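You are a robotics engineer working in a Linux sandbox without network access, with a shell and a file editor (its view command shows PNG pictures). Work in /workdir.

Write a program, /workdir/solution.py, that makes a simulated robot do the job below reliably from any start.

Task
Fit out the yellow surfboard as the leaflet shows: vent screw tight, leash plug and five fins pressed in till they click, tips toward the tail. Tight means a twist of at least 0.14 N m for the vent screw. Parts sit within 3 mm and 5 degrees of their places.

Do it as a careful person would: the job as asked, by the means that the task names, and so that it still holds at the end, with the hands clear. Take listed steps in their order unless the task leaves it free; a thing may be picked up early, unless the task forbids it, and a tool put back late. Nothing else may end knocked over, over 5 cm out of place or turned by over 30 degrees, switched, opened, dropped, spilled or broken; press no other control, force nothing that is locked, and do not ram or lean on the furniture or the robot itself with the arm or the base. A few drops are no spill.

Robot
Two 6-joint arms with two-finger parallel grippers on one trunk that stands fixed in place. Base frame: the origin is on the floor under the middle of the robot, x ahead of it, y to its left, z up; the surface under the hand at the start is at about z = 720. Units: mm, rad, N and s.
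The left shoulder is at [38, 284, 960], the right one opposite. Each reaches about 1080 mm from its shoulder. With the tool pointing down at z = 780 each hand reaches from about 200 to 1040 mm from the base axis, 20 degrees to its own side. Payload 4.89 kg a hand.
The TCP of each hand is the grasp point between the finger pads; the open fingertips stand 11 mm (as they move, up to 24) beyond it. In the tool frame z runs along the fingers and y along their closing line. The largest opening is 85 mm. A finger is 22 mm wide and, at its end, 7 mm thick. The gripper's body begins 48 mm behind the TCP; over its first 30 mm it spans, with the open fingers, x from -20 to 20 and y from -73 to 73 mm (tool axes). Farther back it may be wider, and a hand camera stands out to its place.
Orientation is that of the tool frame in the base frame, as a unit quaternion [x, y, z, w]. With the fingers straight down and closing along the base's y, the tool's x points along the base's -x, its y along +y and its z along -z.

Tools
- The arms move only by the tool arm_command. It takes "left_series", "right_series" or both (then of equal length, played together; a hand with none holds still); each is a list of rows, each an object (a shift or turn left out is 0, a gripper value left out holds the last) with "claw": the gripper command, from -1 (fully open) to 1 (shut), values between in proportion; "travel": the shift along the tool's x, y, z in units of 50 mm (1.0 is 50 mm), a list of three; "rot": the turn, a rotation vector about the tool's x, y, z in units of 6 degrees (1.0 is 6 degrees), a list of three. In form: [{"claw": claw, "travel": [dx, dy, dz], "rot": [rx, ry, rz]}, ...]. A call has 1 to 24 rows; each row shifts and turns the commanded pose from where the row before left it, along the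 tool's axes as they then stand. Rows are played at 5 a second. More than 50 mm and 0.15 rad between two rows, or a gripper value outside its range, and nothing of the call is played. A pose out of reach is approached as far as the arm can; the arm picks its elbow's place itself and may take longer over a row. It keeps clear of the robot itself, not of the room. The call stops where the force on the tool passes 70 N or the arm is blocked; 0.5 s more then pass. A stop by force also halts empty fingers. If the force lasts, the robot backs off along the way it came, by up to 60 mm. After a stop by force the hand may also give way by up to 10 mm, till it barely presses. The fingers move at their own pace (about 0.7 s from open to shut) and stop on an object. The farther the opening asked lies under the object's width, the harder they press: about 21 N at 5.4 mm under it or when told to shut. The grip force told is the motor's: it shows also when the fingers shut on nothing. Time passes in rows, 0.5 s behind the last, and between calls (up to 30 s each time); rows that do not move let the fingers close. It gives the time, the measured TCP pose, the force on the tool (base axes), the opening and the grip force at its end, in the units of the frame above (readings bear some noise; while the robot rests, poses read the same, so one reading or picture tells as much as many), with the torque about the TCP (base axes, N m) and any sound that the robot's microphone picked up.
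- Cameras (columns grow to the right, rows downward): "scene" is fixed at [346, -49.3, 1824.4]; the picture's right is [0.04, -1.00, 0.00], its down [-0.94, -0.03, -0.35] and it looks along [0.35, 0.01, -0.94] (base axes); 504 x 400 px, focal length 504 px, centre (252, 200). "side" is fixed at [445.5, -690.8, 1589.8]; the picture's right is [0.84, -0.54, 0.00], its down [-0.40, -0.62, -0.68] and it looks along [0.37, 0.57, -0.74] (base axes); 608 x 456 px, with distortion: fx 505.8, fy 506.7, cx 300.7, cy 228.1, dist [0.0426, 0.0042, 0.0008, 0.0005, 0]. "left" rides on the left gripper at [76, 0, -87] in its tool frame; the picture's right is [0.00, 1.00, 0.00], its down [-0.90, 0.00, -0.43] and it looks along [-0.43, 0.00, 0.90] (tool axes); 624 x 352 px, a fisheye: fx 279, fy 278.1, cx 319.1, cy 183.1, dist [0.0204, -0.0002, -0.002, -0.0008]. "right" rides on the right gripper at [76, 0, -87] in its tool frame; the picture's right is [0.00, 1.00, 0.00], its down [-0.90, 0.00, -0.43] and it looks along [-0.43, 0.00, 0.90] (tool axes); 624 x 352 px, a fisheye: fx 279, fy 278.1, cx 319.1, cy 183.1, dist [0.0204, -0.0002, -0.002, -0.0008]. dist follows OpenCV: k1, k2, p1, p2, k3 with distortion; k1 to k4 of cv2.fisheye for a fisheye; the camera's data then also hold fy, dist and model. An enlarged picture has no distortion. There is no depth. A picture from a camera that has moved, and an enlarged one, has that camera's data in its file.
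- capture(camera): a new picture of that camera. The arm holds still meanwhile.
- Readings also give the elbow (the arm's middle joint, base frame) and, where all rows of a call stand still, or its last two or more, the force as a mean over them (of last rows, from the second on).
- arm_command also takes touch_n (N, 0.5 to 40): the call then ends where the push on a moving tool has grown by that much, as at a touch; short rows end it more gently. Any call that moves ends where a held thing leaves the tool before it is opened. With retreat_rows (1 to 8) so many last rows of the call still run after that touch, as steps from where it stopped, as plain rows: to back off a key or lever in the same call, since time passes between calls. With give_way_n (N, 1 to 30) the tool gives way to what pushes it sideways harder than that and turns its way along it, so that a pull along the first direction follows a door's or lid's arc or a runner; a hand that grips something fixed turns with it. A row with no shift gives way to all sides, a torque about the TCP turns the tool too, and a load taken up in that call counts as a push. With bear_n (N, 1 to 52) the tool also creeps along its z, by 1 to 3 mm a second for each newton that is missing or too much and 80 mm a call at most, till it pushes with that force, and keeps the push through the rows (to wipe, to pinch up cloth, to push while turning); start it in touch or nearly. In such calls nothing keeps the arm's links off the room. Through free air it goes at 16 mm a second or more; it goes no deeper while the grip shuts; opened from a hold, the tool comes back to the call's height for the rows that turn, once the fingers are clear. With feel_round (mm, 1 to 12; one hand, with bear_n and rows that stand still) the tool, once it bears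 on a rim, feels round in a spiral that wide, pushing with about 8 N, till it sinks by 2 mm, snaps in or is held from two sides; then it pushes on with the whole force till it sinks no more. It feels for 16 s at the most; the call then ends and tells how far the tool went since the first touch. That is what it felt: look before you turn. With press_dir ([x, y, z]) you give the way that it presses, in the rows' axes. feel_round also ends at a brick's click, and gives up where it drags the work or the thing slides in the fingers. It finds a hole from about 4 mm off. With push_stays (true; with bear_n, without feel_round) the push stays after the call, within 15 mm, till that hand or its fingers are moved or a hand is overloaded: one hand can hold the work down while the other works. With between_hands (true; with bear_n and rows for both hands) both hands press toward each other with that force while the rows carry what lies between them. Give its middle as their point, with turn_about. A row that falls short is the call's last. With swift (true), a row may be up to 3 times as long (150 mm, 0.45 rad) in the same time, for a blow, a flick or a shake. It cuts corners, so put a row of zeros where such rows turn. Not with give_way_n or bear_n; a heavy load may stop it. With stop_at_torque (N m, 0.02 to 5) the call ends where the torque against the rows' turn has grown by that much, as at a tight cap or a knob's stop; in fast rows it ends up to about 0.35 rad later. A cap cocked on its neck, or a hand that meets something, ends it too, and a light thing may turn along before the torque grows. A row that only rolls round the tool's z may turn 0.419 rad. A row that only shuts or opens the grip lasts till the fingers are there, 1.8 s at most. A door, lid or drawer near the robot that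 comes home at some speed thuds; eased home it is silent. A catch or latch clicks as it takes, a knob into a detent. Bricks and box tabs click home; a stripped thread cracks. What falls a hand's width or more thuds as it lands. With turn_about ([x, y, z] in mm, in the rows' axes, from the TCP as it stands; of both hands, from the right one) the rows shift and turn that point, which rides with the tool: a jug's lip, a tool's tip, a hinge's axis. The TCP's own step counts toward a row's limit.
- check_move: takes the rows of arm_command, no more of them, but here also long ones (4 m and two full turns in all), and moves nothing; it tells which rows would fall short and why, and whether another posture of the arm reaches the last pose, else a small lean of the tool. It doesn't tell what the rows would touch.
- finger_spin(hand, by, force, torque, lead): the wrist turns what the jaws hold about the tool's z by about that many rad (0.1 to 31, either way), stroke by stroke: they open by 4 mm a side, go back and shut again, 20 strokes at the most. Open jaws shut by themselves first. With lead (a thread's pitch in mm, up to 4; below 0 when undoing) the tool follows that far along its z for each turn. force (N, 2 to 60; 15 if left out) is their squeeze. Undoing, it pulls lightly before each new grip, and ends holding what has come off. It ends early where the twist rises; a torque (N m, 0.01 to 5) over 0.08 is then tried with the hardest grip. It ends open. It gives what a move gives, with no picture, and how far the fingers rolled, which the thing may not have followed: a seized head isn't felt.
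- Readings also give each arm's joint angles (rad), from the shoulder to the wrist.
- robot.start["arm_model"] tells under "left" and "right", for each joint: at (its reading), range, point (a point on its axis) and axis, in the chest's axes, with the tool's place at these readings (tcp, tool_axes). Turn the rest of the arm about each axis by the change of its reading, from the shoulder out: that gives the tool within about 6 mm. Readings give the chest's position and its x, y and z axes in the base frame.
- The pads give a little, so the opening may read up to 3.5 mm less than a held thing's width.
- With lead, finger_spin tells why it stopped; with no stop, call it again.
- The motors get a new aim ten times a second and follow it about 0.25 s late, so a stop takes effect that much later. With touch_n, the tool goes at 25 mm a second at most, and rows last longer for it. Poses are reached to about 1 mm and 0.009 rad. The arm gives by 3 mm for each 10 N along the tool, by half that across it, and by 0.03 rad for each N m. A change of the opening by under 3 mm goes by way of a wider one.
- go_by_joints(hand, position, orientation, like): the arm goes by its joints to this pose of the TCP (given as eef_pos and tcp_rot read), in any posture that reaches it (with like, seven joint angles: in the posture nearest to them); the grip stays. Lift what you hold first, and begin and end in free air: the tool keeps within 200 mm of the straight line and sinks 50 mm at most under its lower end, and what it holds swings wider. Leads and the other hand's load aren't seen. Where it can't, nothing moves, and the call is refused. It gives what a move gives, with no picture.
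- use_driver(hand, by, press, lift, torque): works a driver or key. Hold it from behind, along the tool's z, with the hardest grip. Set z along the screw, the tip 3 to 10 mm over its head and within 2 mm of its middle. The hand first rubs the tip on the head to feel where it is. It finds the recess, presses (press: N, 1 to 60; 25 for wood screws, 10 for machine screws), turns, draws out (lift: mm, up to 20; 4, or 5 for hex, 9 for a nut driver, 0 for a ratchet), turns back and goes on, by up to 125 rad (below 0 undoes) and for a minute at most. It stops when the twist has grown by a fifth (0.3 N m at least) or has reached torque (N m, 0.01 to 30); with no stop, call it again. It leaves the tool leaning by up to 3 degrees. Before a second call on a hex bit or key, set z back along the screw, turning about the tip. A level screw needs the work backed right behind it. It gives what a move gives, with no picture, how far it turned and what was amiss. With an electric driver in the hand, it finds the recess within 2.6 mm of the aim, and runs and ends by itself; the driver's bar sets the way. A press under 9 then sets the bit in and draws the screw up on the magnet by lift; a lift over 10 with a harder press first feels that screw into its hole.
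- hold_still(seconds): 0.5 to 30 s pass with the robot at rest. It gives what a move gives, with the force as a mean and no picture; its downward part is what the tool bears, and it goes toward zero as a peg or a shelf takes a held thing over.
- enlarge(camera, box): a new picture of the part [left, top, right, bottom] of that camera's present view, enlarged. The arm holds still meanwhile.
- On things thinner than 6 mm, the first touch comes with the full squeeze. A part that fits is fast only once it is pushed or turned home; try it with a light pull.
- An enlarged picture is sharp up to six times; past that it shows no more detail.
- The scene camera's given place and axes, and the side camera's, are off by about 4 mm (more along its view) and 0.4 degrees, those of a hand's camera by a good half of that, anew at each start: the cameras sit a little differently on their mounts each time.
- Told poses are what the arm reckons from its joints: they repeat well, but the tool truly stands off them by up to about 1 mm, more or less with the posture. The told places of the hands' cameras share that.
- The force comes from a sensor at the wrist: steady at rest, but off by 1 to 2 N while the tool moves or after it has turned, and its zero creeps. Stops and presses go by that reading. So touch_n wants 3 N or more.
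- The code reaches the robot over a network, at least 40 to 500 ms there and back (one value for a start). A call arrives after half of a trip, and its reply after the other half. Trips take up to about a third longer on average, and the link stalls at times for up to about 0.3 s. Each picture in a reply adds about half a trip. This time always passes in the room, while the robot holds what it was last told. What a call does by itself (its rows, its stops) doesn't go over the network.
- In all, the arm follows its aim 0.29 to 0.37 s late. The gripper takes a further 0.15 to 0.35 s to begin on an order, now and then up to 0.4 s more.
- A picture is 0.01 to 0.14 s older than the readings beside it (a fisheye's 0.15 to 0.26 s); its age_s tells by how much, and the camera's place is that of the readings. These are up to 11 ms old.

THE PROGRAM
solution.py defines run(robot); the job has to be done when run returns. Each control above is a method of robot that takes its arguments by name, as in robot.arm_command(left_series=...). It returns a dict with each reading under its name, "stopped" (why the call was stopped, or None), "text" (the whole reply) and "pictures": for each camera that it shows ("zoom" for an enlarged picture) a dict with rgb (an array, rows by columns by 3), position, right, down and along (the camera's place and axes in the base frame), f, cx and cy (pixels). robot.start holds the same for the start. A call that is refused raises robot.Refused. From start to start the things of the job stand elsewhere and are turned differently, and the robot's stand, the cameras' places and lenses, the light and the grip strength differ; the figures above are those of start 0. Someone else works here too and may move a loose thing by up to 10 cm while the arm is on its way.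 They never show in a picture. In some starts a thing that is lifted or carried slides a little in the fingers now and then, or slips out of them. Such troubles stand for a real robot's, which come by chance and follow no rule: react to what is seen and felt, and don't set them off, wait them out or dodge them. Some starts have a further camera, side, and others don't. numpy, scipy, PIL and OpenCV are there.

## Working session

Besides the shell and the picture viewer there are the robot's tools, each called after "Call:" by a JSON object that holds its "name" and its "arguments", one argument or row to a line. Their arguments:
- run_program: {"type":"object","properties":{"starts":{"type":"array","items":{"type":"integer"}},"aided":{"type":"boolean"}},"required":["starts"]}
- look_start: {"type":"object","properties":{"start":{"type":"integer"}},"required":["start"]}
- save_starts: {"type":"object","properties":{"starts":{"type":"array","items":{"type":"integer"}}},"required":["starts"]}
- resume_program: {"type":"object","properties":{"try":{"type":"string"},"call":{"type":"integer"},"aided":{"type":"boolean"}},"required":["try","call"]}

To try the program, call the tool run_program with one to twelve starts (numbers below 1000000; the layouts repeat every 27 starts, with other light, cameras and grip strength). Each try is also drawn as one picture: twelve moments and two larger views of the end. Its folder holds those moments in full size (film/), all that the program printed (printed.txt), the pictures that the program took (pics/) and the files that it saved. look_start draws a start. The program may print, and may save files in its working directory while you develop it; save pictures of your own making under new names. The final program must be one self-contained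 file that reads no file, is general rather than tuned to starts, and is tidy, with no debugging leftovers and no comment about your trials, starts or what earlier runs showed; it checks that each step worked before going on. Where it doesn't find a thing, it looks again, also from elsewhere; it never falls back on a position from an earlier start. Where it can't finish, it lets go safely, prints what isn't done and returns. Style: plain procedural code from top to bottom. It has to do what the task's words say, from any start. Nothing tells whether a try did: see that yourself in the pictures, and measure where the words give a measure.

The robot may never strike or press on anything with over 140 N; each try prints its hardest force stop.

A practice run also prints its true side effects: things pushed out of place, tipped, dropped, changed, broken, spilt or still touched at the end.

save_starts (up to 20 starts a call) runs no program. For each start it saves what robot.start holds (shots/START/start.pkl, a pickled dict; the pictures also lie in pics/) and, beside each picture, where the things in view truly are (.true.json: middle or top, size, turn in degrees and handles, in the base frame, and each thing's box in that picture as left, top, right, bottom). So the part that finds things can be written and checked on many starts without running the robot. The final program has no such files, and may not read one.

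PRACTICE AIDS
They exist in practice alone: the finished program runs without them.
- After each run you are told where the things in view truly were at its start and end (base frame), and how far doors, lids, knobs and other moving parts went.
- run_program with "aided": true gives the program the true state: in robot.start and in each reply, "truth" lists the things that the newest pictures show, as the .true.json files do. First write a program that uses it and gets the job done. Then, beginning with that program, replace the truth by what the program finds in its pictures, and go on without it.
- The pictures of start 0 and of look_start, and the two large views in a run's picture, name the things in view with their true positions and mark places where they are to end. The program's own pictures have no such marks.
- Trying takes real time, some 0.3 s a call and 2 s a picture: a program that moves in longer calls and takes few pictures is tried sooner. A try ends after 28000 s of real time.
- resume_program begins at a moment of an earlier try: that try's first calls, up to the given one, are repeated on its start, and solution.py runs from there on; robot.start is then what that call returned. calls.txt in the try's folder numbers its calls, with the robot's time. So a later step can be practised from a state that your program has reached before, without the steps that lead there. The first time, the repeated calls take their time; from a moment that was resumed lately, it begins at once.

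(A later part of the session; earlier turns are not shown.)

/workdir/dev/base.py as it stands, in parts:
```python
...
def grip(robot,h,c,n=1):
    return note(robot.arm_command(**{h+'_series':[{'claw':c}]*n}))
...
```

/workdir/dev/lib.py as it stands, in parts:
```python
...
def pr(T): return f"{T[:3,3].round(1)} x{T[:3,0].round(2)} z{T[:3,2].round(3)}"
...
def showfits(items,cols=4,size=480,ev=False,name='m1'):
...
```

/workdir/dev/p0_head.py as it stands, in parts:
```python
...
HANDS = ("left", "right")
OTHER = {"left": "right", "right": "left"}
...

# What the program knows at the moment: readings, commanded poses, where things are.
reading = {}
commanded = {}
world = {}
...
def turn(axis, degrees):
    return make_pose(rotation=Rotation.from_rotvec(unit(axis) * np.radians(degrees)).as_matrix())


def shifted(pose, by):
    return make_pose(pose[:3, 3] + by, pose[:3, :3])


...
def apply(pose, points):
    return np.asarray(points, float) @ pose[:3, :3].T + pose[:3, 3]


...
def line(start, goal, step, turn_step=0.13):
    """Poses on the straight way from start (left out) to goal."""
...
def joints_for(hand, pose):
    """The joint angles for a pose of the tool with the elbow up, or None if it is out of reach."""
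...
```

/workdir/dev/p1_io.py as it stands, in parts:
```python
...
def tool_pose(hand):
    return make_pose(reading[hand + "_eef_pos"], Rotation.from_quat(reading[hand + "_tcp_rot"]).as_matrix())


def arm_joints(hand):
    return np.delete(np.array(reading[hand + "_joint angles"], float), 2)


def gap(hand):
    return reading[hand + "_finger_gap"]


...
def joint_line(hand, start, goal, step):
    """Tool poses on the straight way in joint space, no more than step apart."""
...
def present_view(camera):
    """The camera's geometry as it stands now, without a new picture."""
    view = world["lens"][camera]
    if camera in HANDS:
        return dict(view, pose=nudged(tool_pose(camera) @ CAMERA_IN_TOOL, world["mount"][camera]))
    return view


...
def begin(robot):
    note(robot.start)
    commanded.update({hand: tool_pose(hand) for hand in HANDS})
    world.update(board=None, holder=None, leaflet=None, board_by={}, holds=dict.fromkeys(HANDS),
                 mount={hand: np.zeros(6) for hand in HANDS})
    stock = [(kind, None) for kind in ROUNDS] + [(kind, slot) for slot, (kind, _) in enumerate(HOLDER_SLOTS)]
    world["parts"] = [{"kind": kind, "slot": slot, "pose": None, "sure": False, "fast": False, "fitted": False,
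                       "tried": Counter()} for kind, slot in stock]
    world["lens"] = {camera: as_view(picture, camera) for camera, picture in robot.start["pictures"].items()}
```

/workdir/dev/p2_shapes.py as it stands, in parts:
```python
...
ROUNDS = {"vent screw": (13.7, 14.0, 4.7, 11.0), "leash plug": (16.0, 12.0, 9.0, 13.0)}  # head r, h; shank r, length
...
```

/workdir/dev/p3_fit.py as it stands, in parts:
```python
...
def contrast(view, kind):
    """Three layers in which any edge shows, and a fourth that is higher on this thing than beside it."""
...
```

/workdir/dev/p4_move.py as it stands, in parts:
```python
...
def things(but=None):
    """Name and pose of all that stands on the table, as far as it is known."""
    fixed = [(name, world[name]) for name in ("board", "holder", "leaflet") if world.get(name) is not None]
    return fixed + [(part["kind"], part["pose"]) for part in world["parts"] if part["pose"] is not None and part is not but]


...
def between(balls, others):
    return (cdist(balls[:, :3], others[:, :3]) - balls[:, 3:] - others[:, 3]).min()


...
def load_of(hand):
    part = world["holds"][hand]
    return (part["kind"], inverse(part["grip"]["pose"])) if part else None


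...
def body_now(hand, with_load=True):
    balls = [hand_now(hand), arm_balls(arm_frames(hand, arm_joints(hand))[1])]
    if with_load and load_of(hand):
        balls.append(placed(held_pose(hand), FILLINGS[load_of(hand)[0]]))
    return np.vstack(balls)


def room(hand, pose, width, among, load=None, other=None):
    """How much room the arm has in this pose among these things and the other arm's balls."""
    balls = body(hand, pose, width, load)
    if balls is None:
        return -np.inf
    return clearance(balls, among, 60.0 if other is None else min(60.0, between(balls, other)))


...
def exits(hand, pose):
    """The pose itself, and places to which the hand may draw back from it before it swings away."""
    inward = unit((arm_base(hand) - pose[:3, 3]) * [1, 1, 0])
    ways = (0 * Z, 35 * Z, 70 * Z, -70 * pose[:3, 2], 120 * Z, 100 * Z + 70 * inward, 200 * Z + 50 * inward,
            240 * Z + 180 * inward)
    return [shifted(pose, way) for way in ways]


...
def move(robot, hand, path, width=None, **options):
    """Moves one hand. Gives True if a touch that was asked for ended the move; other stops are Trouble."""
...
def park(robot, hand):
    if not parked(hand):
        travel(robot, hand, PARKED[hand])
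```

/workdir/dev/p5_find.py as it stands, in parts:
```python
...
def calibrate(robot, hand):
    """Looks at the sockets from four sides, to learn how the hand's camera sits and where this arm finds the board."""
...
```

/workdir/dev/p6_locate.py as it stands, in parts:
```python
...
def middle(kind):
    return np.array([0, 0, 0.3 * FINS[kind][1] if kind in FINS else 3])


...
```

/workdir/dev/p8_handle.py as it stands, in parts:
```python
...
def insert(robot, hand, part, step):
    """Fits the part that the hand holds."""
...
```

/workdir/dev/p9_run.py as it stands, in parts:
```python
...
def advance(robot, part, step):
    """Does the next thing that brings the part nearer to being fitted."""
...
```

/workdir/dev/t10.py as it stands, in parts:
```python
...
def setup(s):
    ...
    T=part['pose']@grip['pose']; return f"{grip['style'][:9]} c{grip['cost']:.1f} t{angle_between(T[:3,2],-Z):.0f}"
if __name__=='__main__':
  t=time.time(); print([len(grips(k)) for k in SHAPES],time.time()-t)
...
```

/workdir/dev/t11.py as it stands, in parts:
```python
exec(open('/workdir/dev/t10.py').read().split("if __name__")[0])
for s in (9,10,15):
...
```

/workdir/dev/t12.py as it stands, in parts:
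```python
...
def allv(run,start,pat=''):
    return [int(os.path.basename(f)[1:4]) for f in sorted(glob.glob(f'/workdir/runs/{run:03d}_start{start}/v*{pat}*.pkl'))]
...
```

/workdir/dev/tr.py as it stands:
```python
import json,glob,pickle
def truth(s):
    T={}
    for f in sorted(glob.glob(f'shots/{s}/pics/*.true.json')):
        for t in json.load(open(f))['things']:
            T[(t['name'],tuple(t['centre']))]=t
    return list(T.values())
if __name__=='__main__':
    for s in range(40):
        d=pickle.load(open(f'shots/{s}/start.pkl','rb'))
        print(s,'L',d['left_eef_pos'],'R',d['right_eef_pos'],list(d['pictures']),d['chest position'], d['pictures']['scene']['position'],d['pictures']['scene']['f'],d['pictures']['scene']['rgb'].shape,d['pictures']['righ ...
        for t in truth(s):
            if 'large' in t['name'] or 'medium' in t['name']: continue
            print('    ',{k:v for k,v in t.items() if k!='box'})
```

Call:
{"name": "run_program", "arguments": {
  "starts": [0,6,7,9,10,12,15,18,19,20,21,25],
  "aided": true
}}

```text
start 0: the program ran to its end; ended at 807 s after 240 calls; force stops 0; side effects: fin front a is still touched; picture: runs/020_start0/film.png
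truly, at the start (base frame, mm): large fin middle [840.0, -178.0, 786.0], turned -92.0 degrees; large fin middle [790.0, -177.0, 786.0], turned -92.0 degrees; medium fin middle [740.0, -175.0, 777.0], turned -92.0 degrees; medium fin middle [690.0, -174.0, 777.0], turned -92.0 degrees; small fin middle [640.0, -171.0, 765.0], turned -92.0 degrees; leash plug middle [637.0, -351.0, 732.0], turned -138.0 degrees; vent screw middle [946.0, -121.0, 732.0], turned 180.0 degrees; fin holder middle [740.0, -196.0, 731.0], turned -92.0 degrees
truly, at the end (base frame, mm): large fin middle [476.0, -561.0, 1043.0], turned 0.0 degrees; large fin middle [925.0, 215.0, 826.0], turned -90.0 degrees; medium fin middle [682.0, 91.0, 818.0], turned -90.0 degrees; medium fin middle [878.0, 91.0, 818.0], turned -89.0 degrees; small fin middle [780.0, 62.0, 805.0], turned -90.0 degrees; leash plug middle [780.0, -18.0, 781.0], turned -90.0 degrees; vent screw middle [780.0, 220.0, 783.0], turned 75.0 degrees
                                                                                                                                                                                                                                                                                                                                                                                                                                                                                                                                                                                                                                                                                                                                                                                                                                                                                                                                                                                                                                                                                                                                                                                                                                                                                                                                                                                                                                        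                                                                                                                                                                                                                                                                                                                                                                                                                                                                                                                                                                                                                                                                                                                                                                                                                                                                                                                                                                                                                                                                                                                    
RESULT [1, 1, 1, 1, 1, 1, 0] real 1233

start 6: the program ran to its end; ended at 590 s after 209 calls; force stops 0; side effects: none; picture: runs/020_start6/film.png
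truly, at the start (base frame, mm): large fin middle [931.0, -128.0, 786.0], turned -97.0 degrees; large fin middle [882.0, -122.0, 786.0], turned -97.0 degrees; medium fin middle [832.0, -116.0, 777.0], turned -97.0 degrees; medium fin middle [782.0, -110.0, 777.0], turned -97.0 degrees; small fin middle [733.0, -103.0, 765.0], turned -97.0 degrees; leash plug middle [651.0, -129.0, 732.0], turned 84.0 degrees; vent screw middle [551.0, -241.0, 732.0], turned -28.0 degrees
truly, at the end (base frame, mm): large fin middle [585.0, 315.0, 826.0], turned -89.0 degrees; large fin middle [875.0, 315.0, 826.0], turned -90.0 degrees; medium fin middle [632.0, 191.0, 818.0], turned -90.0 degrees; medium fin middle [828.0, 191.0, 818.0], turned -90.0 degrees; small fin middle [730.0, 162.0, 805.0], turned -89.0 degrees; leash plug middle [730.0, 82.0, 781.0], turned 90.0 degrees; vent screw middle [730.0, 320.0, 783.0], turned -29.0 degrees; wind scoop middle [651.0, -849.0, 775.0], turned 90.0 degrees
                                                                                                                                                                                                                                                                                                                                                                                                                                                                                                                                                                                                                                                                                                                                                                                                                                                                                                                                                                                                                                                                                                                                                                                                                                                                                                                                                                                                                                         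                                                                                                                                                                                                                                                                                                                                                                                                                                                                                                                                                                                                                                                                                                                                                                                                                                                                                                                                                                                                                                                                                                                    
RESULT [1, 1, 1, 1, 1, 1, 1] real 942

start 7: the program ran to its end; ended at 706 s after 245 calls; force stops 0; side effects: fin front b is still touched; picture: runs/020_start7/film.png
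truly, at the start (base frame, mm): large fin middle [928.0, -127.0, 786.0], turned -90.0 degrees; large fin middle [878.0, -126.0, 786.0], turned -90.0 degrees; medium fin middle [828.0, -125.0, 777.0], turned -90.0 degrees; medium fin middle [778.0, -125.0, 777.0], turned -90.0 degrees; small fin middle [728.0, -123.0, 765.0], turned -90.0 degrees; leash plug middle [803.0, -295.0, 732.0], turned -16.0 degrees; vent screw middle [674.0, -168.0, 732.0], turned -153.0 degrees; fin holder middle [828.0, -146.0, 731.0], turned -90.0 degrees
truly, at the end (base frame, mm): large fin middle [928.0, -127.0, 786.0], turned -90.0 degrees; large fin middle [426.0, -560.0, 1056.0], turned 0.0 degrees; medium fin middle [732.0, 141.0, 818.0], turned -90.0 degrees; medium fin middle [928.0, 141.0, 818.0], turned -90.0 degrees; small fin middle [830.0, 112.0, 805.0], turned -91.0 degrees; leash plug middle [830.0, 32.0, 780.0], turned -90.0 degrees; vent screw middle [830.0, 270.0, 783.0], turned -138.0 degrees
                                                                                                                                                                                                                                                                                                                                                                                                                                                                                                                                                                                                                                                                                                                                                                                                                                                                                                                                                                                                                                                                                                                                                                                                                                                                                                                                                                                                                                   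                                                                                                                                                                                                                                                                                                                                                                                                                                                                                                                                                                                                                                                                                                                                                                                                                                                                                                                                                                                                                                                                                                                         
RESULT [1, 1, 1, 1, 1, 0, 0] real 1257

start 9: the program ran to its end; ended at 441 s after 94 calls; force stops 0; side effects: none; picture: runs/020_start9/film.png
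truly, at the start (base frame, mm): large fin middle [895.0, -135.0, 786.0], turned -69.0 degrees; large fin middle [848.0, -153.0, 786.0], turned -69.0 degrees; medium fin middle [801.0, -171.0, 777.0], turned -69.0 degrees; medium fin middle [755.0, -189.0, 777.0], turned -69.0 degrees; small fin middle [708.0, -206.0, 765.0], turned -69.0 degrees; leash plug middle [1023.0, -187.0, 732.0], turned 176.0 degrees; vent screw middle [617.0, -199.0, 732.0], turned -180.0 degrees; fin holder middle [809.0, -190.0, 731.0], turned -69.0 degrees
truly, at the end (base frame, mm): large fin middle [895.0, -135.0, 786.0], turned -69.0 degrees; large fin middle [848.0, -153.0, 786.0], turned -69.0 degrees; medium fin middle [801.0, -171.0, 777.0], turned -69.0 degrees; medium fin middle [755.0, -189.0, 777.0], turned -69.0 degrees; small fin middle [708.0, -206.0, 765.0], turned -69.0 degrees; leash plug middle [775.0, 27.0, 794.0], turned 170.0 degrees; vent screw middle [830.0, 220.0, 783.0], turned 164.0 degrees
                                                                                                                                                                                                                                                                                                                                                                                                                                                                                                                                                                                                                                                                                                                                                                                                                                                                                                                                                                                                                                                                                                                                                                                                                                                                                                                                                                                                                               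                                                                                                                                                                                                                                                                                                                                                                                                                                                                                                                                                                                                                                                                                                                                                                                                                                                                                                                                                                                                                                                                                                                              
RESULT [1, 0, 0, 0, 0, 0, 0] real 684

start 10: the program ran to its end; ended at 644 s after 222 calls; force stops 0; side effects: none; picture: runs/020_start10/film.png
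truly, at the start (base frame, mm): large fin middle [858.0, -203.0, 786.0], turned -106.0 degrees; large fin middle [810.0, -189.0, 786.0], turned -106.0 degrees; medium fin middle [763.0, -175.0, 777.0], turned -106.0 degrees; medium fin middle [715.0, -161.0, 777.0], turned -106.0 degrees; small fin middle [667.0, -146.0, 765.0], turned -106.0 degrees; leash plug middle [884.0, 15.0, 732.0], turned -27.0 degrees; vent screw middle [620.0, -318.0, 732.0], turned 158.0 degrees; fin holder middle [757.0, -195.0, 731.0], turned -106.0 degrees
truly, at the end (base frame, mm): large fin middle [585.0, 265.0, 826.0], turned -90.0 degrees; large fin middle [875.0, 265.0, 826.0], turned -90.0 degrees; medium fin middle [632.0, 141.0, 818.0], turned -90.0 degrees; medium fin middle [828.0, 141.0, 818.0], turned -90.0 degrees; small fin middle [730.0, 112.0, 805.0], turned -90.0 degrees; leash plug middle [730.0, 32.0, 781.0], turned -91.0 degrees; vent screw middle [730.0, 270.0, 783.0], turned -133.0 degrees
                                                                                                                                                                                                                                                                                                                                                                                                                                                                                                                                                                                                                                                                                                                                                                                                                                                                                                                                                                                                                                                                                                                                                                                                                                                                                                                                                                                                                                 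                                                                                                                                                                                                                                                                                                                                                                                                                                                                                                                                                                                                                                                                                                                                                                                                                                                                                                                                                                                                                                                                                                                           
RESULT [1, 1, 1, 1, 1, 1, 1] real 1026

start 12: the program ran to its end; ended at 94 s after 34 calls; force stops 0; side effects: vent screw is still touched; picture: runs/020_start12/film.png
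truly, at the start (base frame, mm): large fin middle [834.0, -242.0, 786.0], turned -75.0 degrees; large fin middle [786.0, -255.0, 786.0], turned -75.0 degrees; medium fin middle [738.0, -267.0, 777.0], turned -75.0 degrees; medium fin middle [690.0, -280.0, 777.0], turned -75.0 degrees; small fin middle [641.0, -292.0, 765.0], turned -75.0 degrees; leash plug middle [915.0, -254.0, 732.0], turned 87.0 degrees; vent screw middle [768.0, -121.0, 732.0], turned 70.0 degrees; fin holder middle [743.0, -287.0, 731.0], turned -75.0 degrees
truly, at the end (base frame, mm): large fin middle [834.0, -242.0, 786.0], turned -75.0 degrees; large fin middle [786.0, -255.0, 786.0], turned -75.0 degrees; medium fin middle [738.0, -267.0, 777.0], turned -75.0 degrees; medium fin middle [690.0, -280.0, 777.0], turned -75.0 degrees; small fin middle [641.0, -292.0, 765.0], turned -75.0 degrees; leash plug middle [915.0, -254.0, 732.0], turned 87.0 degrees; vent screw middle [486.0, 559.0, 1020.0], turned -163.0 degrees
                                                                                                                                                                                                                                                                                                                                                                                                                                                                                                                                                                                                                                                                                                                                                                                                                                                                                                                                                                                                                                                                                                                                                                                                                                                                                                                                                                                                                                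                                                                                                                                                                                                                                                                                                                                                                                                                                                                                                                                                                                                                                                                                                                                                                                                                                                                                                                                                                                                                                                                                                                             
RESULT [0, 0, 0, 0, 0, 0, 0] real 156

start 15: the program ran to its end; ended at 166 s after 63 calls; force stops 0; side effects: none; picture: runs/020_start15/film.png
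truly, at the start (base frame, mm): large fin middle [858.0, -63.0, 786.0], turned -94.0 degrees; large fin middle [808.0, -59.0, 786.0], turned -94.0 degrees; medium fin middle [758.0, -54.0, 777.0], turned -94.0 degrees; medium fin middle [709.0, -50.0, 777.0], turned -94.0 degrees; small fin middle [659.0, -46.0, 765.0], turned -94.0 degrees; leash plug middle [744.0, -244.0, 732.0], turned 61.0 degrees; vent screw middle [938.0, -170.0, 732.0], turned 158.0 degrees; fin holder middle [757.0, -75.0, 731.0], turned -94.0 degrees
truly, at the end (base frame, mm): large fin middle [858.0, -63.0, 786.0], turned -94.0 degrees; large fin middle [808.0, -59.0, 786.0], turned -94.0 degrees; medium fin middle [758.0, -54.0, 777.0], turned -94.0 degrees; medium fin middle [709.0, -50.0, 777.0], turned -94.0 degrees; small fin middle [659.0, -46.0, 765.0], turned -95.0 degrees; leash plug middle [744.0, -244.0, 732.0], turned 61.0 degrees; vent screw middle [647.0, -5.0, 755.0], turned -63.0 degrees; wind scoop middle [651.0, -849.0, 775.0], turned 90.0 degrees
                                                                                                                                                                                                                                                                                                                                                                                                                                                                                                                                                                                                                                                                                                                                                                                                                                                                                                                                                                                                                                                                                                                                                                                                                                                                                                                                                                              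                                                                                                                                                                                                                                                                                                                                                                                                                                                                                                                                                                                                                                                                                                                                                                                                                                                                                                                                                                                                                                                                                                                                                                               
RESULT [0, 0, 0, 0, 0, 0, 0] real 319

start 18: the program ran to its end; ended at 507 s after 154 calls; force stops 0; side effects: fin rear a is still touched; picture: runs/020_start18/film.png
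truly, at the start (base frame, mm): large fin middle [963.0, -157.0, 786.0], turned -110.0 degrees; large fin middle [916.0, -139.0, 786.0], turned -110.0 degrees; medium fin middle [870.0, -121.0, 777.0], turned -110.0 degrees; medium fin middle [823.0, -104.0, 777.0], turned -110.0 degrees; small fin middle [776.0, -85.0, 765.0], turned -110.0 degrees; leash plug middle [590.0, 32.0, 732.0], turned -9.0 degrees; vent screw middle [609.0, -133.0, 732.0], turned 142.0 degrees; fin holder middle [862.0, -140.0, 731.0], turned -110.0 degrees
truly, at the end (base frame, mm): large fin middle [963.0, -157.0, 786.0], turned -110.0 degrees; large fin middle [917.0, -139.0, 786.0], turned -110.0 degrees; medium fin middle [487.0, -560.0, 1023.0], turned 0.0 degrees; medium fin middle [878.0, 141.0, 818.0], turned -91.0 degrees; small fin middle [780.0, 112.0, 805.0], turned -90.0 degrees; leash plug middle [780.0, 32.0, 781.0], turned 89.0 degrees; vent screw middle [780.0, 270.0, 783.0], turned 110.0 degrees
                                                                                                                                                                                                                                                                                                                                                                                                                                                                                                                                                                                                                                                                                                                                                                                                                                                                                                                                                                                                                                                                                                                                                                                                                                                                                                                                                                                                                                 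                                                                                                                                                                                                                                                                                                                                                                                                                                                                                                                                                                                                                                                                                                                                                                                                                                                                                                                                                                                                                                                                                                                            
RESULT [1, 1, 1, 1, 0, 0, 0] real 886

start 19: the program ran to its end; ended at 573 s after 191 calls; force stops 0; side effects: fin front a is still touched; picture: runs/020_start19/film.png
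truly, at the start (base frame, mm): large fin middle [870.0, -180.0, 786.0], turned -90.0 degrees; large fin middle [820.0, -180.0, 786.0], turned -90.0 degrees; medium fin middle [770.0, -179.0, 777.0], turned -90.0 degrees; medium fin middle [720.0, -179.0, 777.0], turned -90.0 degrees; small fin middle [670.0, -178.0, 765.0], turned -90.0 degrees; leash plug middle [775.0, -72.0, 732.0], turned 8.0 degrees; vent screw middle [601.0, -219.0, 732.0], turned 126.0 degrees; fin holder middle [770.0, -200.0, 731.0], turned -90.0 degrees
truly, at the end (base frame, mm): large fin middle [478.0, -559.0, 1050.0], turned 0.0 degrees; large fin middle [925.0, 215.0, 826.0], turned -90.0 degrees; medium fin middle [682.0, 91.0, 818.0], turned -90.0 degrees; medium fin middle [878.0, 91.0, 818.0], turned -90.0 degrees; small fin middle [780.0, 62.0, 805.0], turned -91.0 degrees; leash plug middle [780.0, -18.0, 781.0], turned 90.0 degrees; vent screw middle [780.0, 220.0, 783.0], turned 140.0 degrees
                                                                                                                                                                                                                                                                                                                                                                                                                                                                                                                                                                                                                                                                                                                                                                                                                                                                                                                                                                                                                                                                                                                                                                                                                                                                                                                                                                                                                                            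                                                                                                                                                                                                                                                                                                                                                                                                                                                                                                                                                                                                                                                                                                                                                                                                                                                                                                                                                                                                                                                                                                                
RESULT [1, 1, 1, 1, 1, 1, 0] real 1027

start 20: the program ran to its end; ended at 310 s after 67 calls; force stops 0; side effects: none; picture: runs/020_start20/film.png
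truly, at the start (base frame, mm): large fin middle [920.0, -180.0, 786.0], turned -90.0 degrees; large fin middle [870.0, -180.0, 786.0], turned -90.0 degrees; medium fin middle [820.0, -179.0, 777.0], turned -90.0 degrees; medium fin middle [770.0, -179.0, 777.0], turned -90.0 degrees; small fin middle [720.0, -178.0, 765.0], turned -90.0 degrees; leash plug middle [833.0, -82.0, 736.0], turned -14.0 degrees; vent screw middle [655.0, -49.0, 732.0], turned 129.0 degrees; fin holder middle [820.0, -200.0, 731.0], turned -90.0 degrees
truly, at the end (base frame, mm): large fin middle [920.0, -180.0, 786.0], turned -90.0 degrees; large fin middle [870.0, -180.0, 786.0], turned -90.0 degrees; medium fin middle [820.0, -179.0, 777.0], turned -90.0 degrees; medium fin middle [770.0, -179.0, 777.0], turned -90.0 degrees; small fin middle [720.0, -178.0, 765.0], turned -90.0 degrees; leash plug middle [833.0, -82.0, 736.0], turned -14.0 degrees; vent screw middle [830.0, 220.0, 783.0], turned 136.0 degrees
                                                                                                                                                                                                                                                                                                                                                                                                                                                                                                                                                                                                                                                                                                                                                                                                                                                                                                                                                                                                                                                                                                                                                                                                                                                                                                                                                                                                                                  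                                                                                                                                                                                                                                                                                                                                                                                                                                                                                                                                                                                                                                                                                                                                                                                                                                                                                                                                                                                                                                                                                                                           
RESULT [1, 0, 0, 0, 0, 0, 0] real 517

start 21: the program ran to its end; ended at 565 s after 155 calls; force stops 0; side effects: fin rear a is still touched; picture: runs/020_start21/film.png
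truly, at the start (base frame, mm): large fin middle [968.0, -243.0, 786.0], turned -89.0 degrees; large fin middle [918.0, -244.0, 786.0], turned -89.0 degrees; medium fin middle [868.0, -245.0, 777.0], turned -89.0 degrees; medium fin middle [818.0, -246.0, 777.0], turned -89.0 degrees; small fin middle [768.0, -246.0, 765.0], turned -89.0 degrees; leash plug middle [633.0, -84.0, 732.0], turned -117.0 degrees; vent screw middle [704.0, -311.0, 732.0], turned -123.0 degrees; fin holder middle [868.0, -265.0, 731.0], turned -89.0 degrees
truly, at the end (base frame, mm): large fin middle [968.0, -243.0, 786.0], turned -89.0 degrees; large fin middle [918.0, -244.0, 786.0], turned -89.0 degrees; medium fin middle [490.0, -559.0, 1039.0], turned 0.0 degrees; medium fin middle [878.0, 41.0, 818.0], turned -90.0 degrees; small fin middle [780.0, 12.0, 805.0], turned -90.0 degrees; leash plug middle [780.0, -68.0, 780.0], turned -90.0 degrees; vent screw middle [780.0, 170.0, 783.0], turned -67.0 degrees
                                                                                                                                                                                                                                                                                                                                                                                                                                                                                                                                                                                                                                                                                                                                                                                                                                                                                                                                                                                                                                                                                                                                                                                                                                                                                                                                                                                                                                    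                                                                                                                                                                                                                                                                                                                                                                                                                                                                                                                                                                                                                                                                                                                                                                                                                                                                                                                                                                                                                                                                                                                         
RESULT [1, 1, 1, 1, 0, 0, 0] real 897

start 25: the program ran to its end; ended at 624 s after 215 calls; force stops 0; side effects: none; picture: runs/020_start25/film.png
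truly, at the start (base frame, mm): large fin middle [866.0, -127.0, 786.0], turned -101.0 degrees; large fin middle [816.0, -118.0, 786.0], turned -101.0 degrees; medium fin middle [767.0, -108.0, 777.0], turned -101.0 degrees; medium fin middle [718.0, -99.0, 777.0], turned -101.0 degrees; small fin middle [669.0, -88.0, 765.0], turned -101.0 degrees; leash plug middle [745.0, 23.0, 733.0], turned 16.0 degrees; vent screw middle [589.0, -82.0, 732.0], turned -25.0 degrees; fin holder middle [764.0, -128.0, 731.0], turned -101.0 degrees
truly, at the end (base frame, mm): large fin middle [635.0, 315.0, 826.0], turned -90.0 degrees; large fin middle [925.0, 315.0, 826.0], turned -90.0 degrees; medium fin middle [682.0, 191.0, 818.0], turned -90.0 degrees; medium fin middle [878.0, 191.0, 818.0], turned -90.0 degrees; small fin middle [780.0, 162.0, 805.0], turned -90.0 degrees; leash plug middle [780.0, 82.0, 780.0], turned 90.0 degrees; vent screw middle [780.0, 320.0, 783.0], turned -39.0 degrees
                                                                                                                                                                                                                                                                                                                                                                                                                                                                                                                                                                                                                                                                                                                                                                                                                                                                                                                                                                                                                                                                                                                                                                                                                                                                                                                                                                                                                                       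                                                                                                                                                                                                                                                                                                                                                                                                                                                                                                                                                                                                                                                                                                                                                                                                                                                                                                                                                                                                                                                                                                                      
RESULT [1, 1, 1, 1, 1, 1, 1] real 985
```

```bash
cd /workdir; for d in runs/020_*; do echo "== $d"; grep -E "trying anew|Error|Traceback" $d/printed.txt | cut -c1-150; done
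```

```text
== runs/020_start0
leash plug: the leash plug left the fingers; trying anew
leash plug: the leash plug is not where it was seen; trying anew
large fin: no clear way for the left hand; trying anew
large fin: no clear way for the left hand; trying anew
large fin: no clear way for the left hand; trying anew
large fin: no clear way for the left hand; trying anew
== runs/020_start10
large fin: no clear way for the left hand; trying anew
== runs/020_start12
vent screw: no clear way for the left hand; trying anew
vent screw: no clear way for the left hand; trying anew
vent screw: no clear way for the left hand; trying anew
vent screw: no clear way for the left hand; trying anew
== runs/020_start15
vent screw: the vent screw left the fingers; trying anew
vent screw: no hand can get at the vent screw; trying anew
vent screw: no hand can get at the vent screw; trying anew
vent screw: no hand can get at the vent screw; trying anew
== runs/020_start18
medium fin: no clear way for the left hand; trying anew
medium fin: no clear way for the left hand; trying anew
medium fin: no clear way for the left hand; trying anew
medium fin: no clear way for the left hand; trying anew
== runs/020_start19
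large fin: no clear way for the left hand; trying anew
large fin: no clear way for the left hand; trying anew
large fin: no clear way for the left hand; trying anew
large fin: no clear way for the left hand; trying anew
== runs/020_start20
leash plug: no hand can get at the leash plug; trying anew
leash plug: no hand can get at the leash plug; trying anew
leash plug: no hand can get at the leash plug; trying anew
leash plug: no hand can get at the leash plug; trying anew
== runs/020_start21
medium fin: no clear way for the left hand; trying anew
medium fin: no clear way for the left hand; trying anew
medium fin: no clear way for the left hand; trying anew
medium fin: no clear way for the left hand; trying anew
== runs/020_start25
large fin: no clear way for the left hand; trying anew
== runs/020_start6
== runs/020_start7
large fin: the large fin is not where it was seen; trying anew
large fin: the large fin is not where it was seen; trying anew
large fin: the large fin is not where it was seen; trying anew
large fin: the large fin is not where it was seen; trying anew
== runs/020_start9
leash plug: no clear way for the left hand; trying anew
leash plug: no clear way for the left hand; trying anew
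leash plug: no clear way for the left hand; trying anew
leash plug: no clear way for the left hand; trying anew
```

```bash
cd /workdir
for s in 0 18 12 9; do echo "=== $s"; grep -n -B9 -m1 "no clear way" runs/020_start$s/printed.txt | cut -c1-220; done
```

```text
=== 0
168-[743s #226] -- step 6 large fin real 1125s
169-[743s #226] grip large fin right faces cost 0.6 tilt 0 at [2.8, 0.0, 32.4] 0.1s
170-[751s #228]   confirm v043_confirm share 0.83 [0.1, -0.3, 0.1]  TRUE [([839.0, -178.0, 786.0], -91.0, 0)]
171-[756s #230]    move right 6   F[0.0, 0.0, 0.0] gap 20.0 0.0N clicks 5 
172-[761s #232]    move right 15   F[0.0, -0.0, -1.0] gap 6.3 20.5N clicks 5 
173-[761s #232]   holds right  F[0.0, -0.0, -1.0] gap 6.3 20.5N clicks 5
174-[761s #232] -- step 6 large fin real 1145s
175-[761s #232] insert right large fin
176-[769s #234]   route left [494.2, 221.0, 893.3] yaw180 tilt140.4 None 4.1s
177:large fin: no clear way for the left hand; trying anew
=== 18
97-[456s #141] -- step 4 medium fin real 801s
98-[456s #141] grip medium fin right faces cost 1.3 tilt 0 at [-5.7, 0.0, 46.8] 0.3s
99-[463s #143]   confirm v026_confirm share 0.97 [-0.0, -0.3, 0.1]  TRUE [([870.0, -121.0, 777.0], -110.0, 0)]
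100-[467s #145]    move right 6   F[0.0, 0.0, -0.0] gap 19.9 0.1N clicks 3 
101-[470s #147]    move right 15   F[-0.0, 0.0, -1.0] gap 5.9 31.7N clicks 3 
102-[470s #147]   holds right  F[-0.0, 0.0, -1.0] gap 5.9 31.7N clicks 3
103-[470s #147] -- step 4 medium fin real 817s
104-[470s #147] insert right medium fin
105-[475s #148]   route left [551.3, 97.1, 892.7] yaw-160 tilt140.4 None 2.7s
106:medium fin: no clear way for the left hand; trying anew
=== 12
6-[56s #24]   fit v002_measure share 0.83 [767.0, -121.5, 731.7] yaw0 tilt2.1 vs guess [-8.0, -1.5, 0.7] [0.9, 1.9, 0.0] 0.3s  TRUE [([768.0, -121.0, 732.0], 70.0, 0)]
7-[56s #24] grip vent screw left axial cost 0.3 tilt 48 at [0.0, 0.0, 14.7] 0.6s
8-[71s #28]   confirm v003_confirm share 0.65 [0.9, 0.3, 0.5]  TRUE [([768.0, -121.0, 732.0], 70.0, 0)]
9-[75s #30]    move left 6   F[-0.0, 0.0, -0.0] gap 35.1 0.0N clicks 0 
10-[78s #32]    move left 15   F[0.0, 0.0, -1.0] gap 28.9 39.5N clicks 0 
11-[78s #32]   holds left  F[0.0, 0.0, -1.0] gap 28.9 39.5N clicks 0
12-[78s #32] -- step 0 vent screw real 122s
13-[78s #32] insert left vent screw
14-[78s #32]   route left [780.4, 169.1, 839.7] yaw180 tilt180.0 None 1.4s
15:vent screw: no clear way for the left hand; trying anew
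=== 9
46-[390s #84]   holds right  F[-0.0, 0.0, -1.0] gap 32.0 25.1N clicks 0
47-[390s #84] -- step 1 leash plug real 608s
48-[390s #84] set_down right leash plug
49-[399s #86]    move right 4 STOP  F[0.0, 0.0, 1.0] gap 32.0 24.7N clicks 0 
50-[403s #88] -- step 1 leash plug real 629s
51-[418s #93]   fit v016_measure share 0.74 [774.1, 26.0, 795.7] yaw-3 tilt0.0 vs guess [-1.5, 0.3, 0.7] [-0.0, 0.0, -3.1] 0.3s  TRUE [([775.0, 27.0, 794.0], 170.0, 0)]
52-[418s #93]   fit v017_measure share 0.73 [774.3, 26.0, 795.7] yaw0 tilt1.1 vs guess [-1.3, -1.2, 0.5] [0.2, -1.1, -40.1] 0.3s  TRUE [([775.0, 27.0, 794.0], 170.0, 0)]
53-[418s #93] grip leash plug left axial cost 0.1 tilt 0 at [0.0, 0.0, 14.4] 0.1s
54-[418s #93]   route left [774.1, 26.0, 872.1] yaw-175 tilt180.0 None 3.1s
55:leash plug: no clear way for the left hand; trying anew
```

```bash
cd /workdir; cat > dev/mock.py <<'E'
exec(open('/workdir/dev/t10.py').read().split("if __name__")[0])
M={'width':6,'true':{},'path':0,'log':[],'least':{}}
def put(h,T,g=None):
    q=joints_for(h,T)
    if q is None: M['log'].append(f'!unreach {h} {traceback.extract_stack()[-4].name}'); q=arm_joints(h)
    reading[h+'_eef_pos']=T[:3,3].copy(); reading[h+'_tcp_rot']=Rotation.from_matrix(T[:3,:3]).as_quat(); reading[h+'_joint angles']=np.insert(q,2,0)
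    if g is not None: reading[h+'_finger_gap']=g
    commanded[h]=T
import traceback
def load_ck(run,start,call):
    d=pickle.load(open(f'/workdir/runs/{run:03d}_start{start}/ck{call:03d}.ck','rb')); world.update(d['world']); reading['clicks']=0
    for h in HANDS: put(h,d['commanded'][h],world['holds'][h]['gap'] if world['holds'][h] else 85)
    M['true']={id(p):p['pose'] for p in world['parts']}
def follow(robot,paths,widths=None,**o):
    for h,p in paths.items():
        M['path']+=len(p)*.2+.7; w=(widths or {}).get(h)
        for T in p[1::3]:
            if joints_for(h,T) is None: M['log'].append(f'!unreach on the way {h}')
        put(h,p[-1],M['width'] if w==0 else w)
        d=between(body_now(h,False),body_now(OTHER[h],False))
        if d<3: M['log'].append(f'!arms {d:.0f} {traceback.extract_stack()[-4].name}')
def look_at(robot,camera,part,centre,radius): return dict(present_view(camera))
def close_up(robot,camera,centre,radius): return dict(present_view(camera))
def capture(robot,camera): return dict(present_view(camera))
def confirm(robot,hand,part): pass
_grasp=grasp
def grasp(robot,hand,part,grip):
    M['width']=grip['width']; M['log'].append(f"{hand[0].upper()}:{grip['style'].replace('faces','')[:8]} c{grip['cost']:.1f}"); _grasp(robot,hand,part,grip)
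def sight(robot,hand,part,socket=None):
    if part['kind']=='leash plug' and socket is not None and not part.get('bar'):
        part['bar']=1; part['grip']=dict(part['grip'],pose=turn(Z,rng.uniform(-90,90))@part['grip']['pose'])
def measure(views,part,place): return 1,M['true'][id(part)] if part['pose'] is None else part['pose']
def candidates(view,part): return [apply(M['true'][id(part)],middle(part['kind']))]
def aimed(view,*a,**k): return view
def best_fit(views,guesses,*a,**k): return 1,guesses[0]
def both_views(*a): return []
def feel_way(robot,hand,goal,touch,step=5):
    move(robot,hand,line(commanded[hand],shifted(goal,8*Z) if step==2.5 else goal,step)); return False
def enter(robot,hand,part,socket): move(robot,hand,[shifted(socket,3*Z*(part['kind'] in ROUNDS))@part['grip']['pose']])
def press(*a): return True
def tighten(*a): return True
def fit_board(views,board,mount,*a): return board,mount,1
_route=route
def route(hand,goal,width):
    t=time.time(); r=_route(hand,goal,width); dt=time.time()-t
    if r is None or dt>3: M['log'].append(f"(route {hand[0]} {'NONE' if r is None else len(r)} {dt:.0f}s {traceback.extract_stack()[-3].name})")
    return r
rng=np.random.default_rng(0)
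def play(first=0,last=7):
    for step,part in enumerate(world['parts']):
        if step<first or step>=last: continue
        troubles=0
        for _ in range(14):
            try: advance(None,part,step)
            except Trouble as e: troubles+=1; M['log'].append(f'<{e}>')
            if part['fitted'] or troubles>2: break
        M['log'].append('|')
        if not part['fitted']: return False
    return True
def fresh(s):
    setup(s); M.update(path=0,log=[]); M['true']={id(p):p['pose'] for p in world['parts']}
    for h in HANDS: world['board_by'][h]=world['board']
if __name__=='__main__':
    for s in map(int,sys.argv[1:]):
        t=time.time(); fresh(s)
        for h in HANDS: park(None,h)
        for h in HANDS: calibrate(None,h)
        ok=play()
        for h in HANDS: park(None,h)
        print(s,'OK' if ok else 'FAIL',f"{M['path']:.0f}s cpu{time.time()-t:.0f}",' '.join(M['log']),flush=True)
E
cat > dev/t13.py <<'E'
exec(open('/workdir/dev/mock.py').read().split("if __name__")[0].replace("exec(open('/workdir/dev/t10.py').read().split(\"","") if 0 else open('/workdir/dev/mock.py').read().rsplit("if __name__",1)[0])
for st,ck,step in ((0,232,6),(18,147,4),(9,88,1),(12,32,0)):
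    load_ck(20,st,ck); M['log']=[]
    def route(hand,goal,width):
        r=_route(hand,goal,width)
        if r is None:
            among,load,other=things(),load_of(hand),body_now(OTHER[hand]); start=commanded[hand]
            print(st,hand,'from',pr(start),joints_for(hand,start),'\n  to',pr(goal),joints_for(hand,goal))
            for e in (start,goal): print('  exits',[round(float(max(-99,room(hand,o,width,among,load,other)))) for o in exits(hand,e)])
            print('  swing',[round(float(max(-99,room(hand,o,width,among,load,other)))) for o in joint_line(hand,joints_for(hand,start),joints_for(hand,goal),40)])
            raise SystemError
        return r
    try: play(step,step+1); print(st,M['log'])
    except SystemError: pass
E
python3 dev/t13.py
```

```text
0 left from [924.5 249.8 882.1] x[-0.02  0.87 -0.5 ] z[ 0.01 -0.5  -0.86] [-0.1   1.05  0.71  1.72  1.05 -1.66] 
  to [494.2 221.  893.3] x[-0.77  0.   -0.64] z[ 0.64 -0.   -0.77] [0.22 0.2  2.54 3.41 1.71 0.17]
  exits [48, 60, 60, 60, 60, 60, 60, 34]
  exits [60, 60, 46, 60, 28, 60, 44, -99]
  swing [37, 23, 9, 7, -7, -32, -48, -56, -69, -80, -92, -64, -36, -23, 10, 46, 60]
18 left from [878.3 183.5 859.8] x[-0.01 -0.7   0.71] z[-0.01 -0.71 -0.7 ] [-0.09  0.98  1.    1.88  0.78  1.43] 
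  to [551.3  97.1 892.7] x[-0.72 -0.26 -0.64] z[ 0.6   0.22 -0.77] [0.56 0.41 2.09 2.98 2.1  0.78]
  exits [49, 60, 60, 60, 60, 29, 49, 24]
  exits [60, 33, 9, 44, -12, 56, 0, 60]
  swing [22, -1, 1, -12, -37, -65, -73, -81, -61, -64, -71, -50, -17, 14, 42, 60]
9 left from [746.9 -22.5 891.4] x[0.38 0.66 0.65] z[ 0.32  0.56 -0.76] [ 0.6   0.98  0.88  1.8   2.27 -1.47] 
  to [775.6  27.3 871.7] x[-0.6 -0.8 -0. ] z[ 0. -0. -1.] [0.34 0.89 0.98 1.87 1.57 1.27]
  exits [60, 60, 60, 60, 60, 60, 60, 60]
  exits [60, 60, 60, 60, 60, 60, 60, 60]
  swing [60, -99, -99, -99, -99, -99, 60, 60, 60, 59, 58, 58, 56, 54, 52, 51, 51, 52, 53, 54, 56, 58, 59, 60]
12 left from [ 755.4 -128.8  777.8] x[0.25 0.72 0.65] z[ 0.64  0.38 -0.67] [ 0.71  1.21  0.91  2.47  2.35 -1.52] 
  to [780.4 169.1 839.7] x[-1.  0.  0.] z[-0.  0. -1.] [0.16 0.79 1.25 2.04 1.57 0.16]
  exits [2, 13, 38, -99, 60, 60, 60, 60]
  exits [21, 56, 60, 60, 60, 60, 60, 60]
  swing [-13, -99, -99, -99, -99, -99, -26, -24, -22, -20, -17, -14, -10, -6, -1, 4, 9, 15, 21]
```

```bash
cd /workdir; grep -n -A40 "step 0 vent" runs/020_start15/printed.txt | cut -c1-200 | head -34; echo; grep -A12 -m1 "step 1 leash" runs/020_start20/printed.txt | cut -c1-200; echo; grep -A24 -m1 "step 5" runs/020_start7/printed.txt | cut -c1-200; grep -m2 "fit v" runs/020_start12/printed.txt | cut -c1-200; python3 - <<'E'
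exec(open('/workdir/dev/t12.py').read().split("if __name__")[0])
n7=allv(20,7,'confirm')[-4]; n15=allv(20,15,'measure')[-2]; n20=allv(20,20,'measure')[-2]
showfits([(20,12,1),(20,15,n15),(20,20,n20),(20,7,n7-1),(20,7,n7),(20,7,allv(20,7,'confirm')[-1])],size=440,cols=4)
E
```

```text
4:[52s #21] -- step 0 vent screw real 115s
5-[61s #25]   fit v001_measure share 0.96 [937.4, -171.0, 734.0] yaw-171 tilt179.9 vs guess [1.4, 0.5, -0.0] [-0.0, 0.0, 8.9] 0.3s  TRUE [([938.0, -170.0, 732.0], 158.0, 180)]
6-[61s #25]   fit v002_measure share 0.95 [937.7, -170.8, 733.8] yaw180 tilt177.5 vs guess [7.7, -0.8, 2.8] [-0.0, -178.2, 2.6] 0.3s  TRUE [([938.0, -170.0, 732.0], 158.0, 180)]
7-[61s #25] grip vent screw right lean 180 1 4 cost 1.2 tilt 0 at [0.0, 0.0, -0.5] 1.9s
8-[72s #28]   confirm v003_confirm share 0.92 [0.3, -0.3, 0.0]  TRUE [([938.0, -170.0, 732.0], 158.0, 180)]
9-[76s #30]    move right 6   F[0.0, 0.0, -0.0] gap 39.1 0.2N clicks 0 
10-[80s #32]    move right 15   F[-0.0, -0.0, -1.0] gap 27.6 20.8N clicks 0 
11-[80s #32]   holds right  F[-0.0, -0.0, -1.0] gap 27.6 20.8N clicks 0
12:[80s #32] -- step 0 vent screw real 165s
13-[80s #32] hand_over right vent screw
14-[96s #35]   watch from [-217.0, -0.0, 181.0] 0.7s
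15-[96s #37]   fit v004_sight share 0.92 [700.0, 126.8, 970.9] yaw-27 tilt90.3 vs guess [0.7, 0.2, 0.1] [-0.1, 0.0, -2.2] 0.0s  TRUE [([700.0, 128.0, 971.0], 154.0, 90)]
16-[106s #40]   confirm v005_confirm share 0.76 [-0.3, -0.1, 0.3]  TRUE [([699.0, 129.0, 971.0], 155.0, 91)]
17-[110s #42]    move left 6   F[0.0, -0.0, 0.0] gap 43.2 0.2N clicks 0 
18-[113s #43]   holds left  F[-2.0, 1.0, 0.0] gap 27.1 20.8N clicks 0
19:[116s #45] -- step 0 vent screw real 232s
20-[116s #45] insert left vent screw
21-[119s #46]    move left  STOP  F[-1.0, 0.0, 0.0] gap 0.0 16.6N clicks 0 ['heard: thud', 'stopped in row 11 (left hand): the held thing left the tool; the commanded pose is now the measured one']
22-vent screw: the vent screw left the fingers; trying anew
23:[119s #46] -- step 0 vent screw real 237s
24-[139s #54]   fit v006_measure share 0.88 [649.2, -3.4, 757.0] yaw-91 tilt90.0 vs guess [0.6, 0.1, 1.3] [-0.0, -0.0, -3.4] 0.2s  TRUE [([647.0, -5.0, 755.0], -63.0, 90)]
25-[139s #54]   fit v007_measure share 0.88 [649.2, -3.4, 757.2] yaw-152 tilt89.8 vs guess [0.6, 0.1, 1.5] [-0.1, 0.1, -3.5] 0.2s  TRUE [([647.0, -5.0, 755.0], -63.0, 90)]
26-vent screw: no hand can get at the vent screw; trying anew
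27:[139s #54] -- step 0 vent screw real 273s
28-[148s #58]   fit v008_measure share 0.94 [649.2, -3.9, 755.8] yaw28 tilt90.1 vs guess [0.1, 0.9, 0.1] [0.0, -0.1, -3.7] 0.2s  TRUE [([647.0, -5.0, 755.0], -63.0, 90)]
29-[148s #58]   fit v009_measure share 0.93 [649.4, -3.7, 755.6] yaw29 tilt91.3 vs guess [0.2, -0.3, -1.4] [0.6, -1.1, 0.6] 0.3s  TRUE [([647.0, -5.0, 755.0], -63.0, 90)]
30-vent screw: no hand can get at the vent screw; trying anew
31:[148s #58] -- step 0 vent screw real 293s
32-[157s #62]   fit v010_measure share 0.93 [648.9, -3.5, 756.1] yaw30 tilt90.1 vs guess [1.3, 0.2, 0.4] [0.0, -0.1, -2.8] 0.2s  TRUE [([647.0, -5.0, 755.0], -63.0, 90)]
33-[157s #62]   fit v011_measure share 0.94 [648.7, -3.6, 756.4] yaw37 tilt93.1 vs guess [-0.5, 0.3, 0.6] [1.8, -2.5, 1.7] 0.3s  TRUE [([647.0, -5.0, 755.0], -63.0, 90)]
34-vent screw: no hand can get at the vent screw; trying anew
35-[False, False, False, False, False, False, False]
36-[166s #63] END real 319
37-

[260s #49] -- step 1 leash plug real 432s
[272s #54]   fit v007_measure share 0.87 [835.4, -81.3, 735.3] yaw76 tilt90.1 vs guess [-0.4, 0.8, -0.7] [0.1, -0.0, 0.7] 0.3s  TRUE [([833.0, -82.0, 736.0], -14.0, 90)]
[272s #54]   fit v008_measure share 0.90 [835.4, -81.3, 735.3] yaw83 tilt90.7 vs guess [0.4, 3.7, 2.3] [80.2, 62.5, -79.3] 0.4s  TRUE [([833.0, -82.0, 736.0], -14.0, 90)]
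leash plug: no hand can get at the leash plug; trying anew
[272s #54] -- step 1 leash plug real 454s
[282s #58]   fit v009_measure share 0.65 [835.2, -81.0, 736.0] yaw28 tilt90.0 vs guess [1.3, 1.8, -0.0] [0.0, -0.0, 0.8] 0.3s  TRUE [([833.0, -82.0, 736.0], -14.0, 90)]
[282s #58]   fit v010_measure share 0.70 [835.2, -81.1, 735.8] yaw76 tilt90.7 vs guess [-0.1, 0.2, 0.5] [0.5, -0.1, 0.5] 0.3s  TRUE [([833.0, -82.0, 736.0], -14.0, 90)]
leash plug: no hand can get at the leash plug; trying anew
[282s #58] -- step 1 leash plug real 473s
[291s #62]   fit v011_measure share 0.62 [834.7, -81.1, 738.7] yaw77 tilt90.1 vs guess [-0.5, -0.1, 2.7] [0.1, -0.0, 0.8] 0.4s  TRUE [([833.0, -82.0, 736.0], -14.0, 90)]
[291s #62]   fit v012_measure share 0.62 [834.7, -81.2, 738.1] yaw76 tilt92.1 vs guess [-0.5, -0.2, 2.1] [2.0, -0.5, -0.2] 0.4s  TRUE [([833.0, -82.0, 736.0], -14.0, 90)]
leash plug: no hand can get at the leash plug; trying anew
[291s #62] -- step 1 leash plug real 490s

[451s #150] -- step 5 large fin real 723s
[451s #150] grip large fin right faces cost 3.4 tilt 45 at [29.3, 0.0, 85.4] 127.5s
[486s #152]   confirm v026_confirm share 0.74 [-0.3, 1.4, 0.5]  TRUE [([878.0, -126.0, 786.0], -90.0, 0)]
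[489s #154]    move right 6   F[-0.0, -0.0, -0.0] gap 20.0 0.0N clicks 4 
[493s #156]    move right 15   F[0.0, 0.0, -1.0] gap 4.3 31.3N clicks 4 
[493s #156]   holds right  F[0.0, 0.0, -1.0] gap 4.3 31.3N clicks 4
[493s #156] -- step 5 large fin real 898s
[493s #156] hand_over right large fin
[499s #158]   watch from [-258.0, -1.0, 93.0] 0.5s
[499s #160]   fit v027_sight share 0.88 [801.4, 79.6, 869.5] yaw-89 tilt0.5 vs guess [0.8, -2.8, 0.8] [-0.3, -0.3, 0.7] 0.1s  TRUE [([801.0, 75.0, 914.0], -90.0, 0)]
[513s #164]   confirm v028_confirm share 0.85 [-0.9, -0.4, 0.6]  TRUE [([715.0, 73.0, 980.0], -66.0, 22)]
[517s #166]    move left 6   F[0.0, 0.0, -0.0] gap 20.4 0.0N clicks 4 
[518s #167]   holds left  F[0.0, 0.0, 0.0] gap 7.1 34.7N clicks 4
[522s #169] -- step 5 large fin real 953s
[522s #169] hand_over left large fin
[538s #173]   watch from [-263.0, 1.0, 94.0] 0.7s
[538s #175]   fit v029_sight share 0.84 [798.1, 56.5, 918.7] yaw-89 tilt127.1 vs guess [-1.2, -1.1, 0.1] [0.2, -0.6, -0.5] 0.1s  TRUE [([799.0, 88.0, 888.0], -89.0, 127)]
[547s #178]   confirm v030_confirm share 0.85 [1.0, -0.0, -0.1]  TRUE [([800.0, 89.0, 887.0], -90.0, 128)]
[551s #180]    move right 6   F[-0.0, 0.0, -0.0] gap 19.6 0.0N clicks 4 
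[552s #181]   holds right  F[-0.0, 0.0, -1.0] gap 6.4 33.9N clicks 4
[555s #183] -- step 5 large fin real 1005s
[555s #183] hand_over right large fin
[567s #186]   watch from [-244.0, 86.0, 93.0] 0.5s
[567s #188]   fit v031_sight share 0.90 [800.1, 57.3, 920.1] yaw-88 tilt127.9 vs guess [-0.7, -0.7, 1.7] [-0.3, -0.4, 0.9] 0.1s  TRUE [([801.0, 89.0, 888.0], -90.0, 128)]
[578s #192]   confirm v032_confirm share 0.88 [0.5, -0.8, 0.6]  TRUE [([801.0, 94.0, 891.0], -93.0, 105)]
[56s #24]   fit v001_measure share 0.86 [771.5, -119.0, 734.2] yaw-150 tilt48.0 vs guess [5.5, 4.0, 3.2] [61.5, 16.8, -138.2] 0.3s  TRUE [([768.0, -121.0, 732.0], 70.0, 0)]
[56s #24]   fit v002_measure share 0.83 [767.0, -121.5, 731.7] yaw0 tilt2.1 vs guess [-8.0, -1.5, 0.7] [0.9, 1.9, 0.0] 0.3s  TRUE [([768.0, -121.0, 732.0], 70.0, 0)]
```

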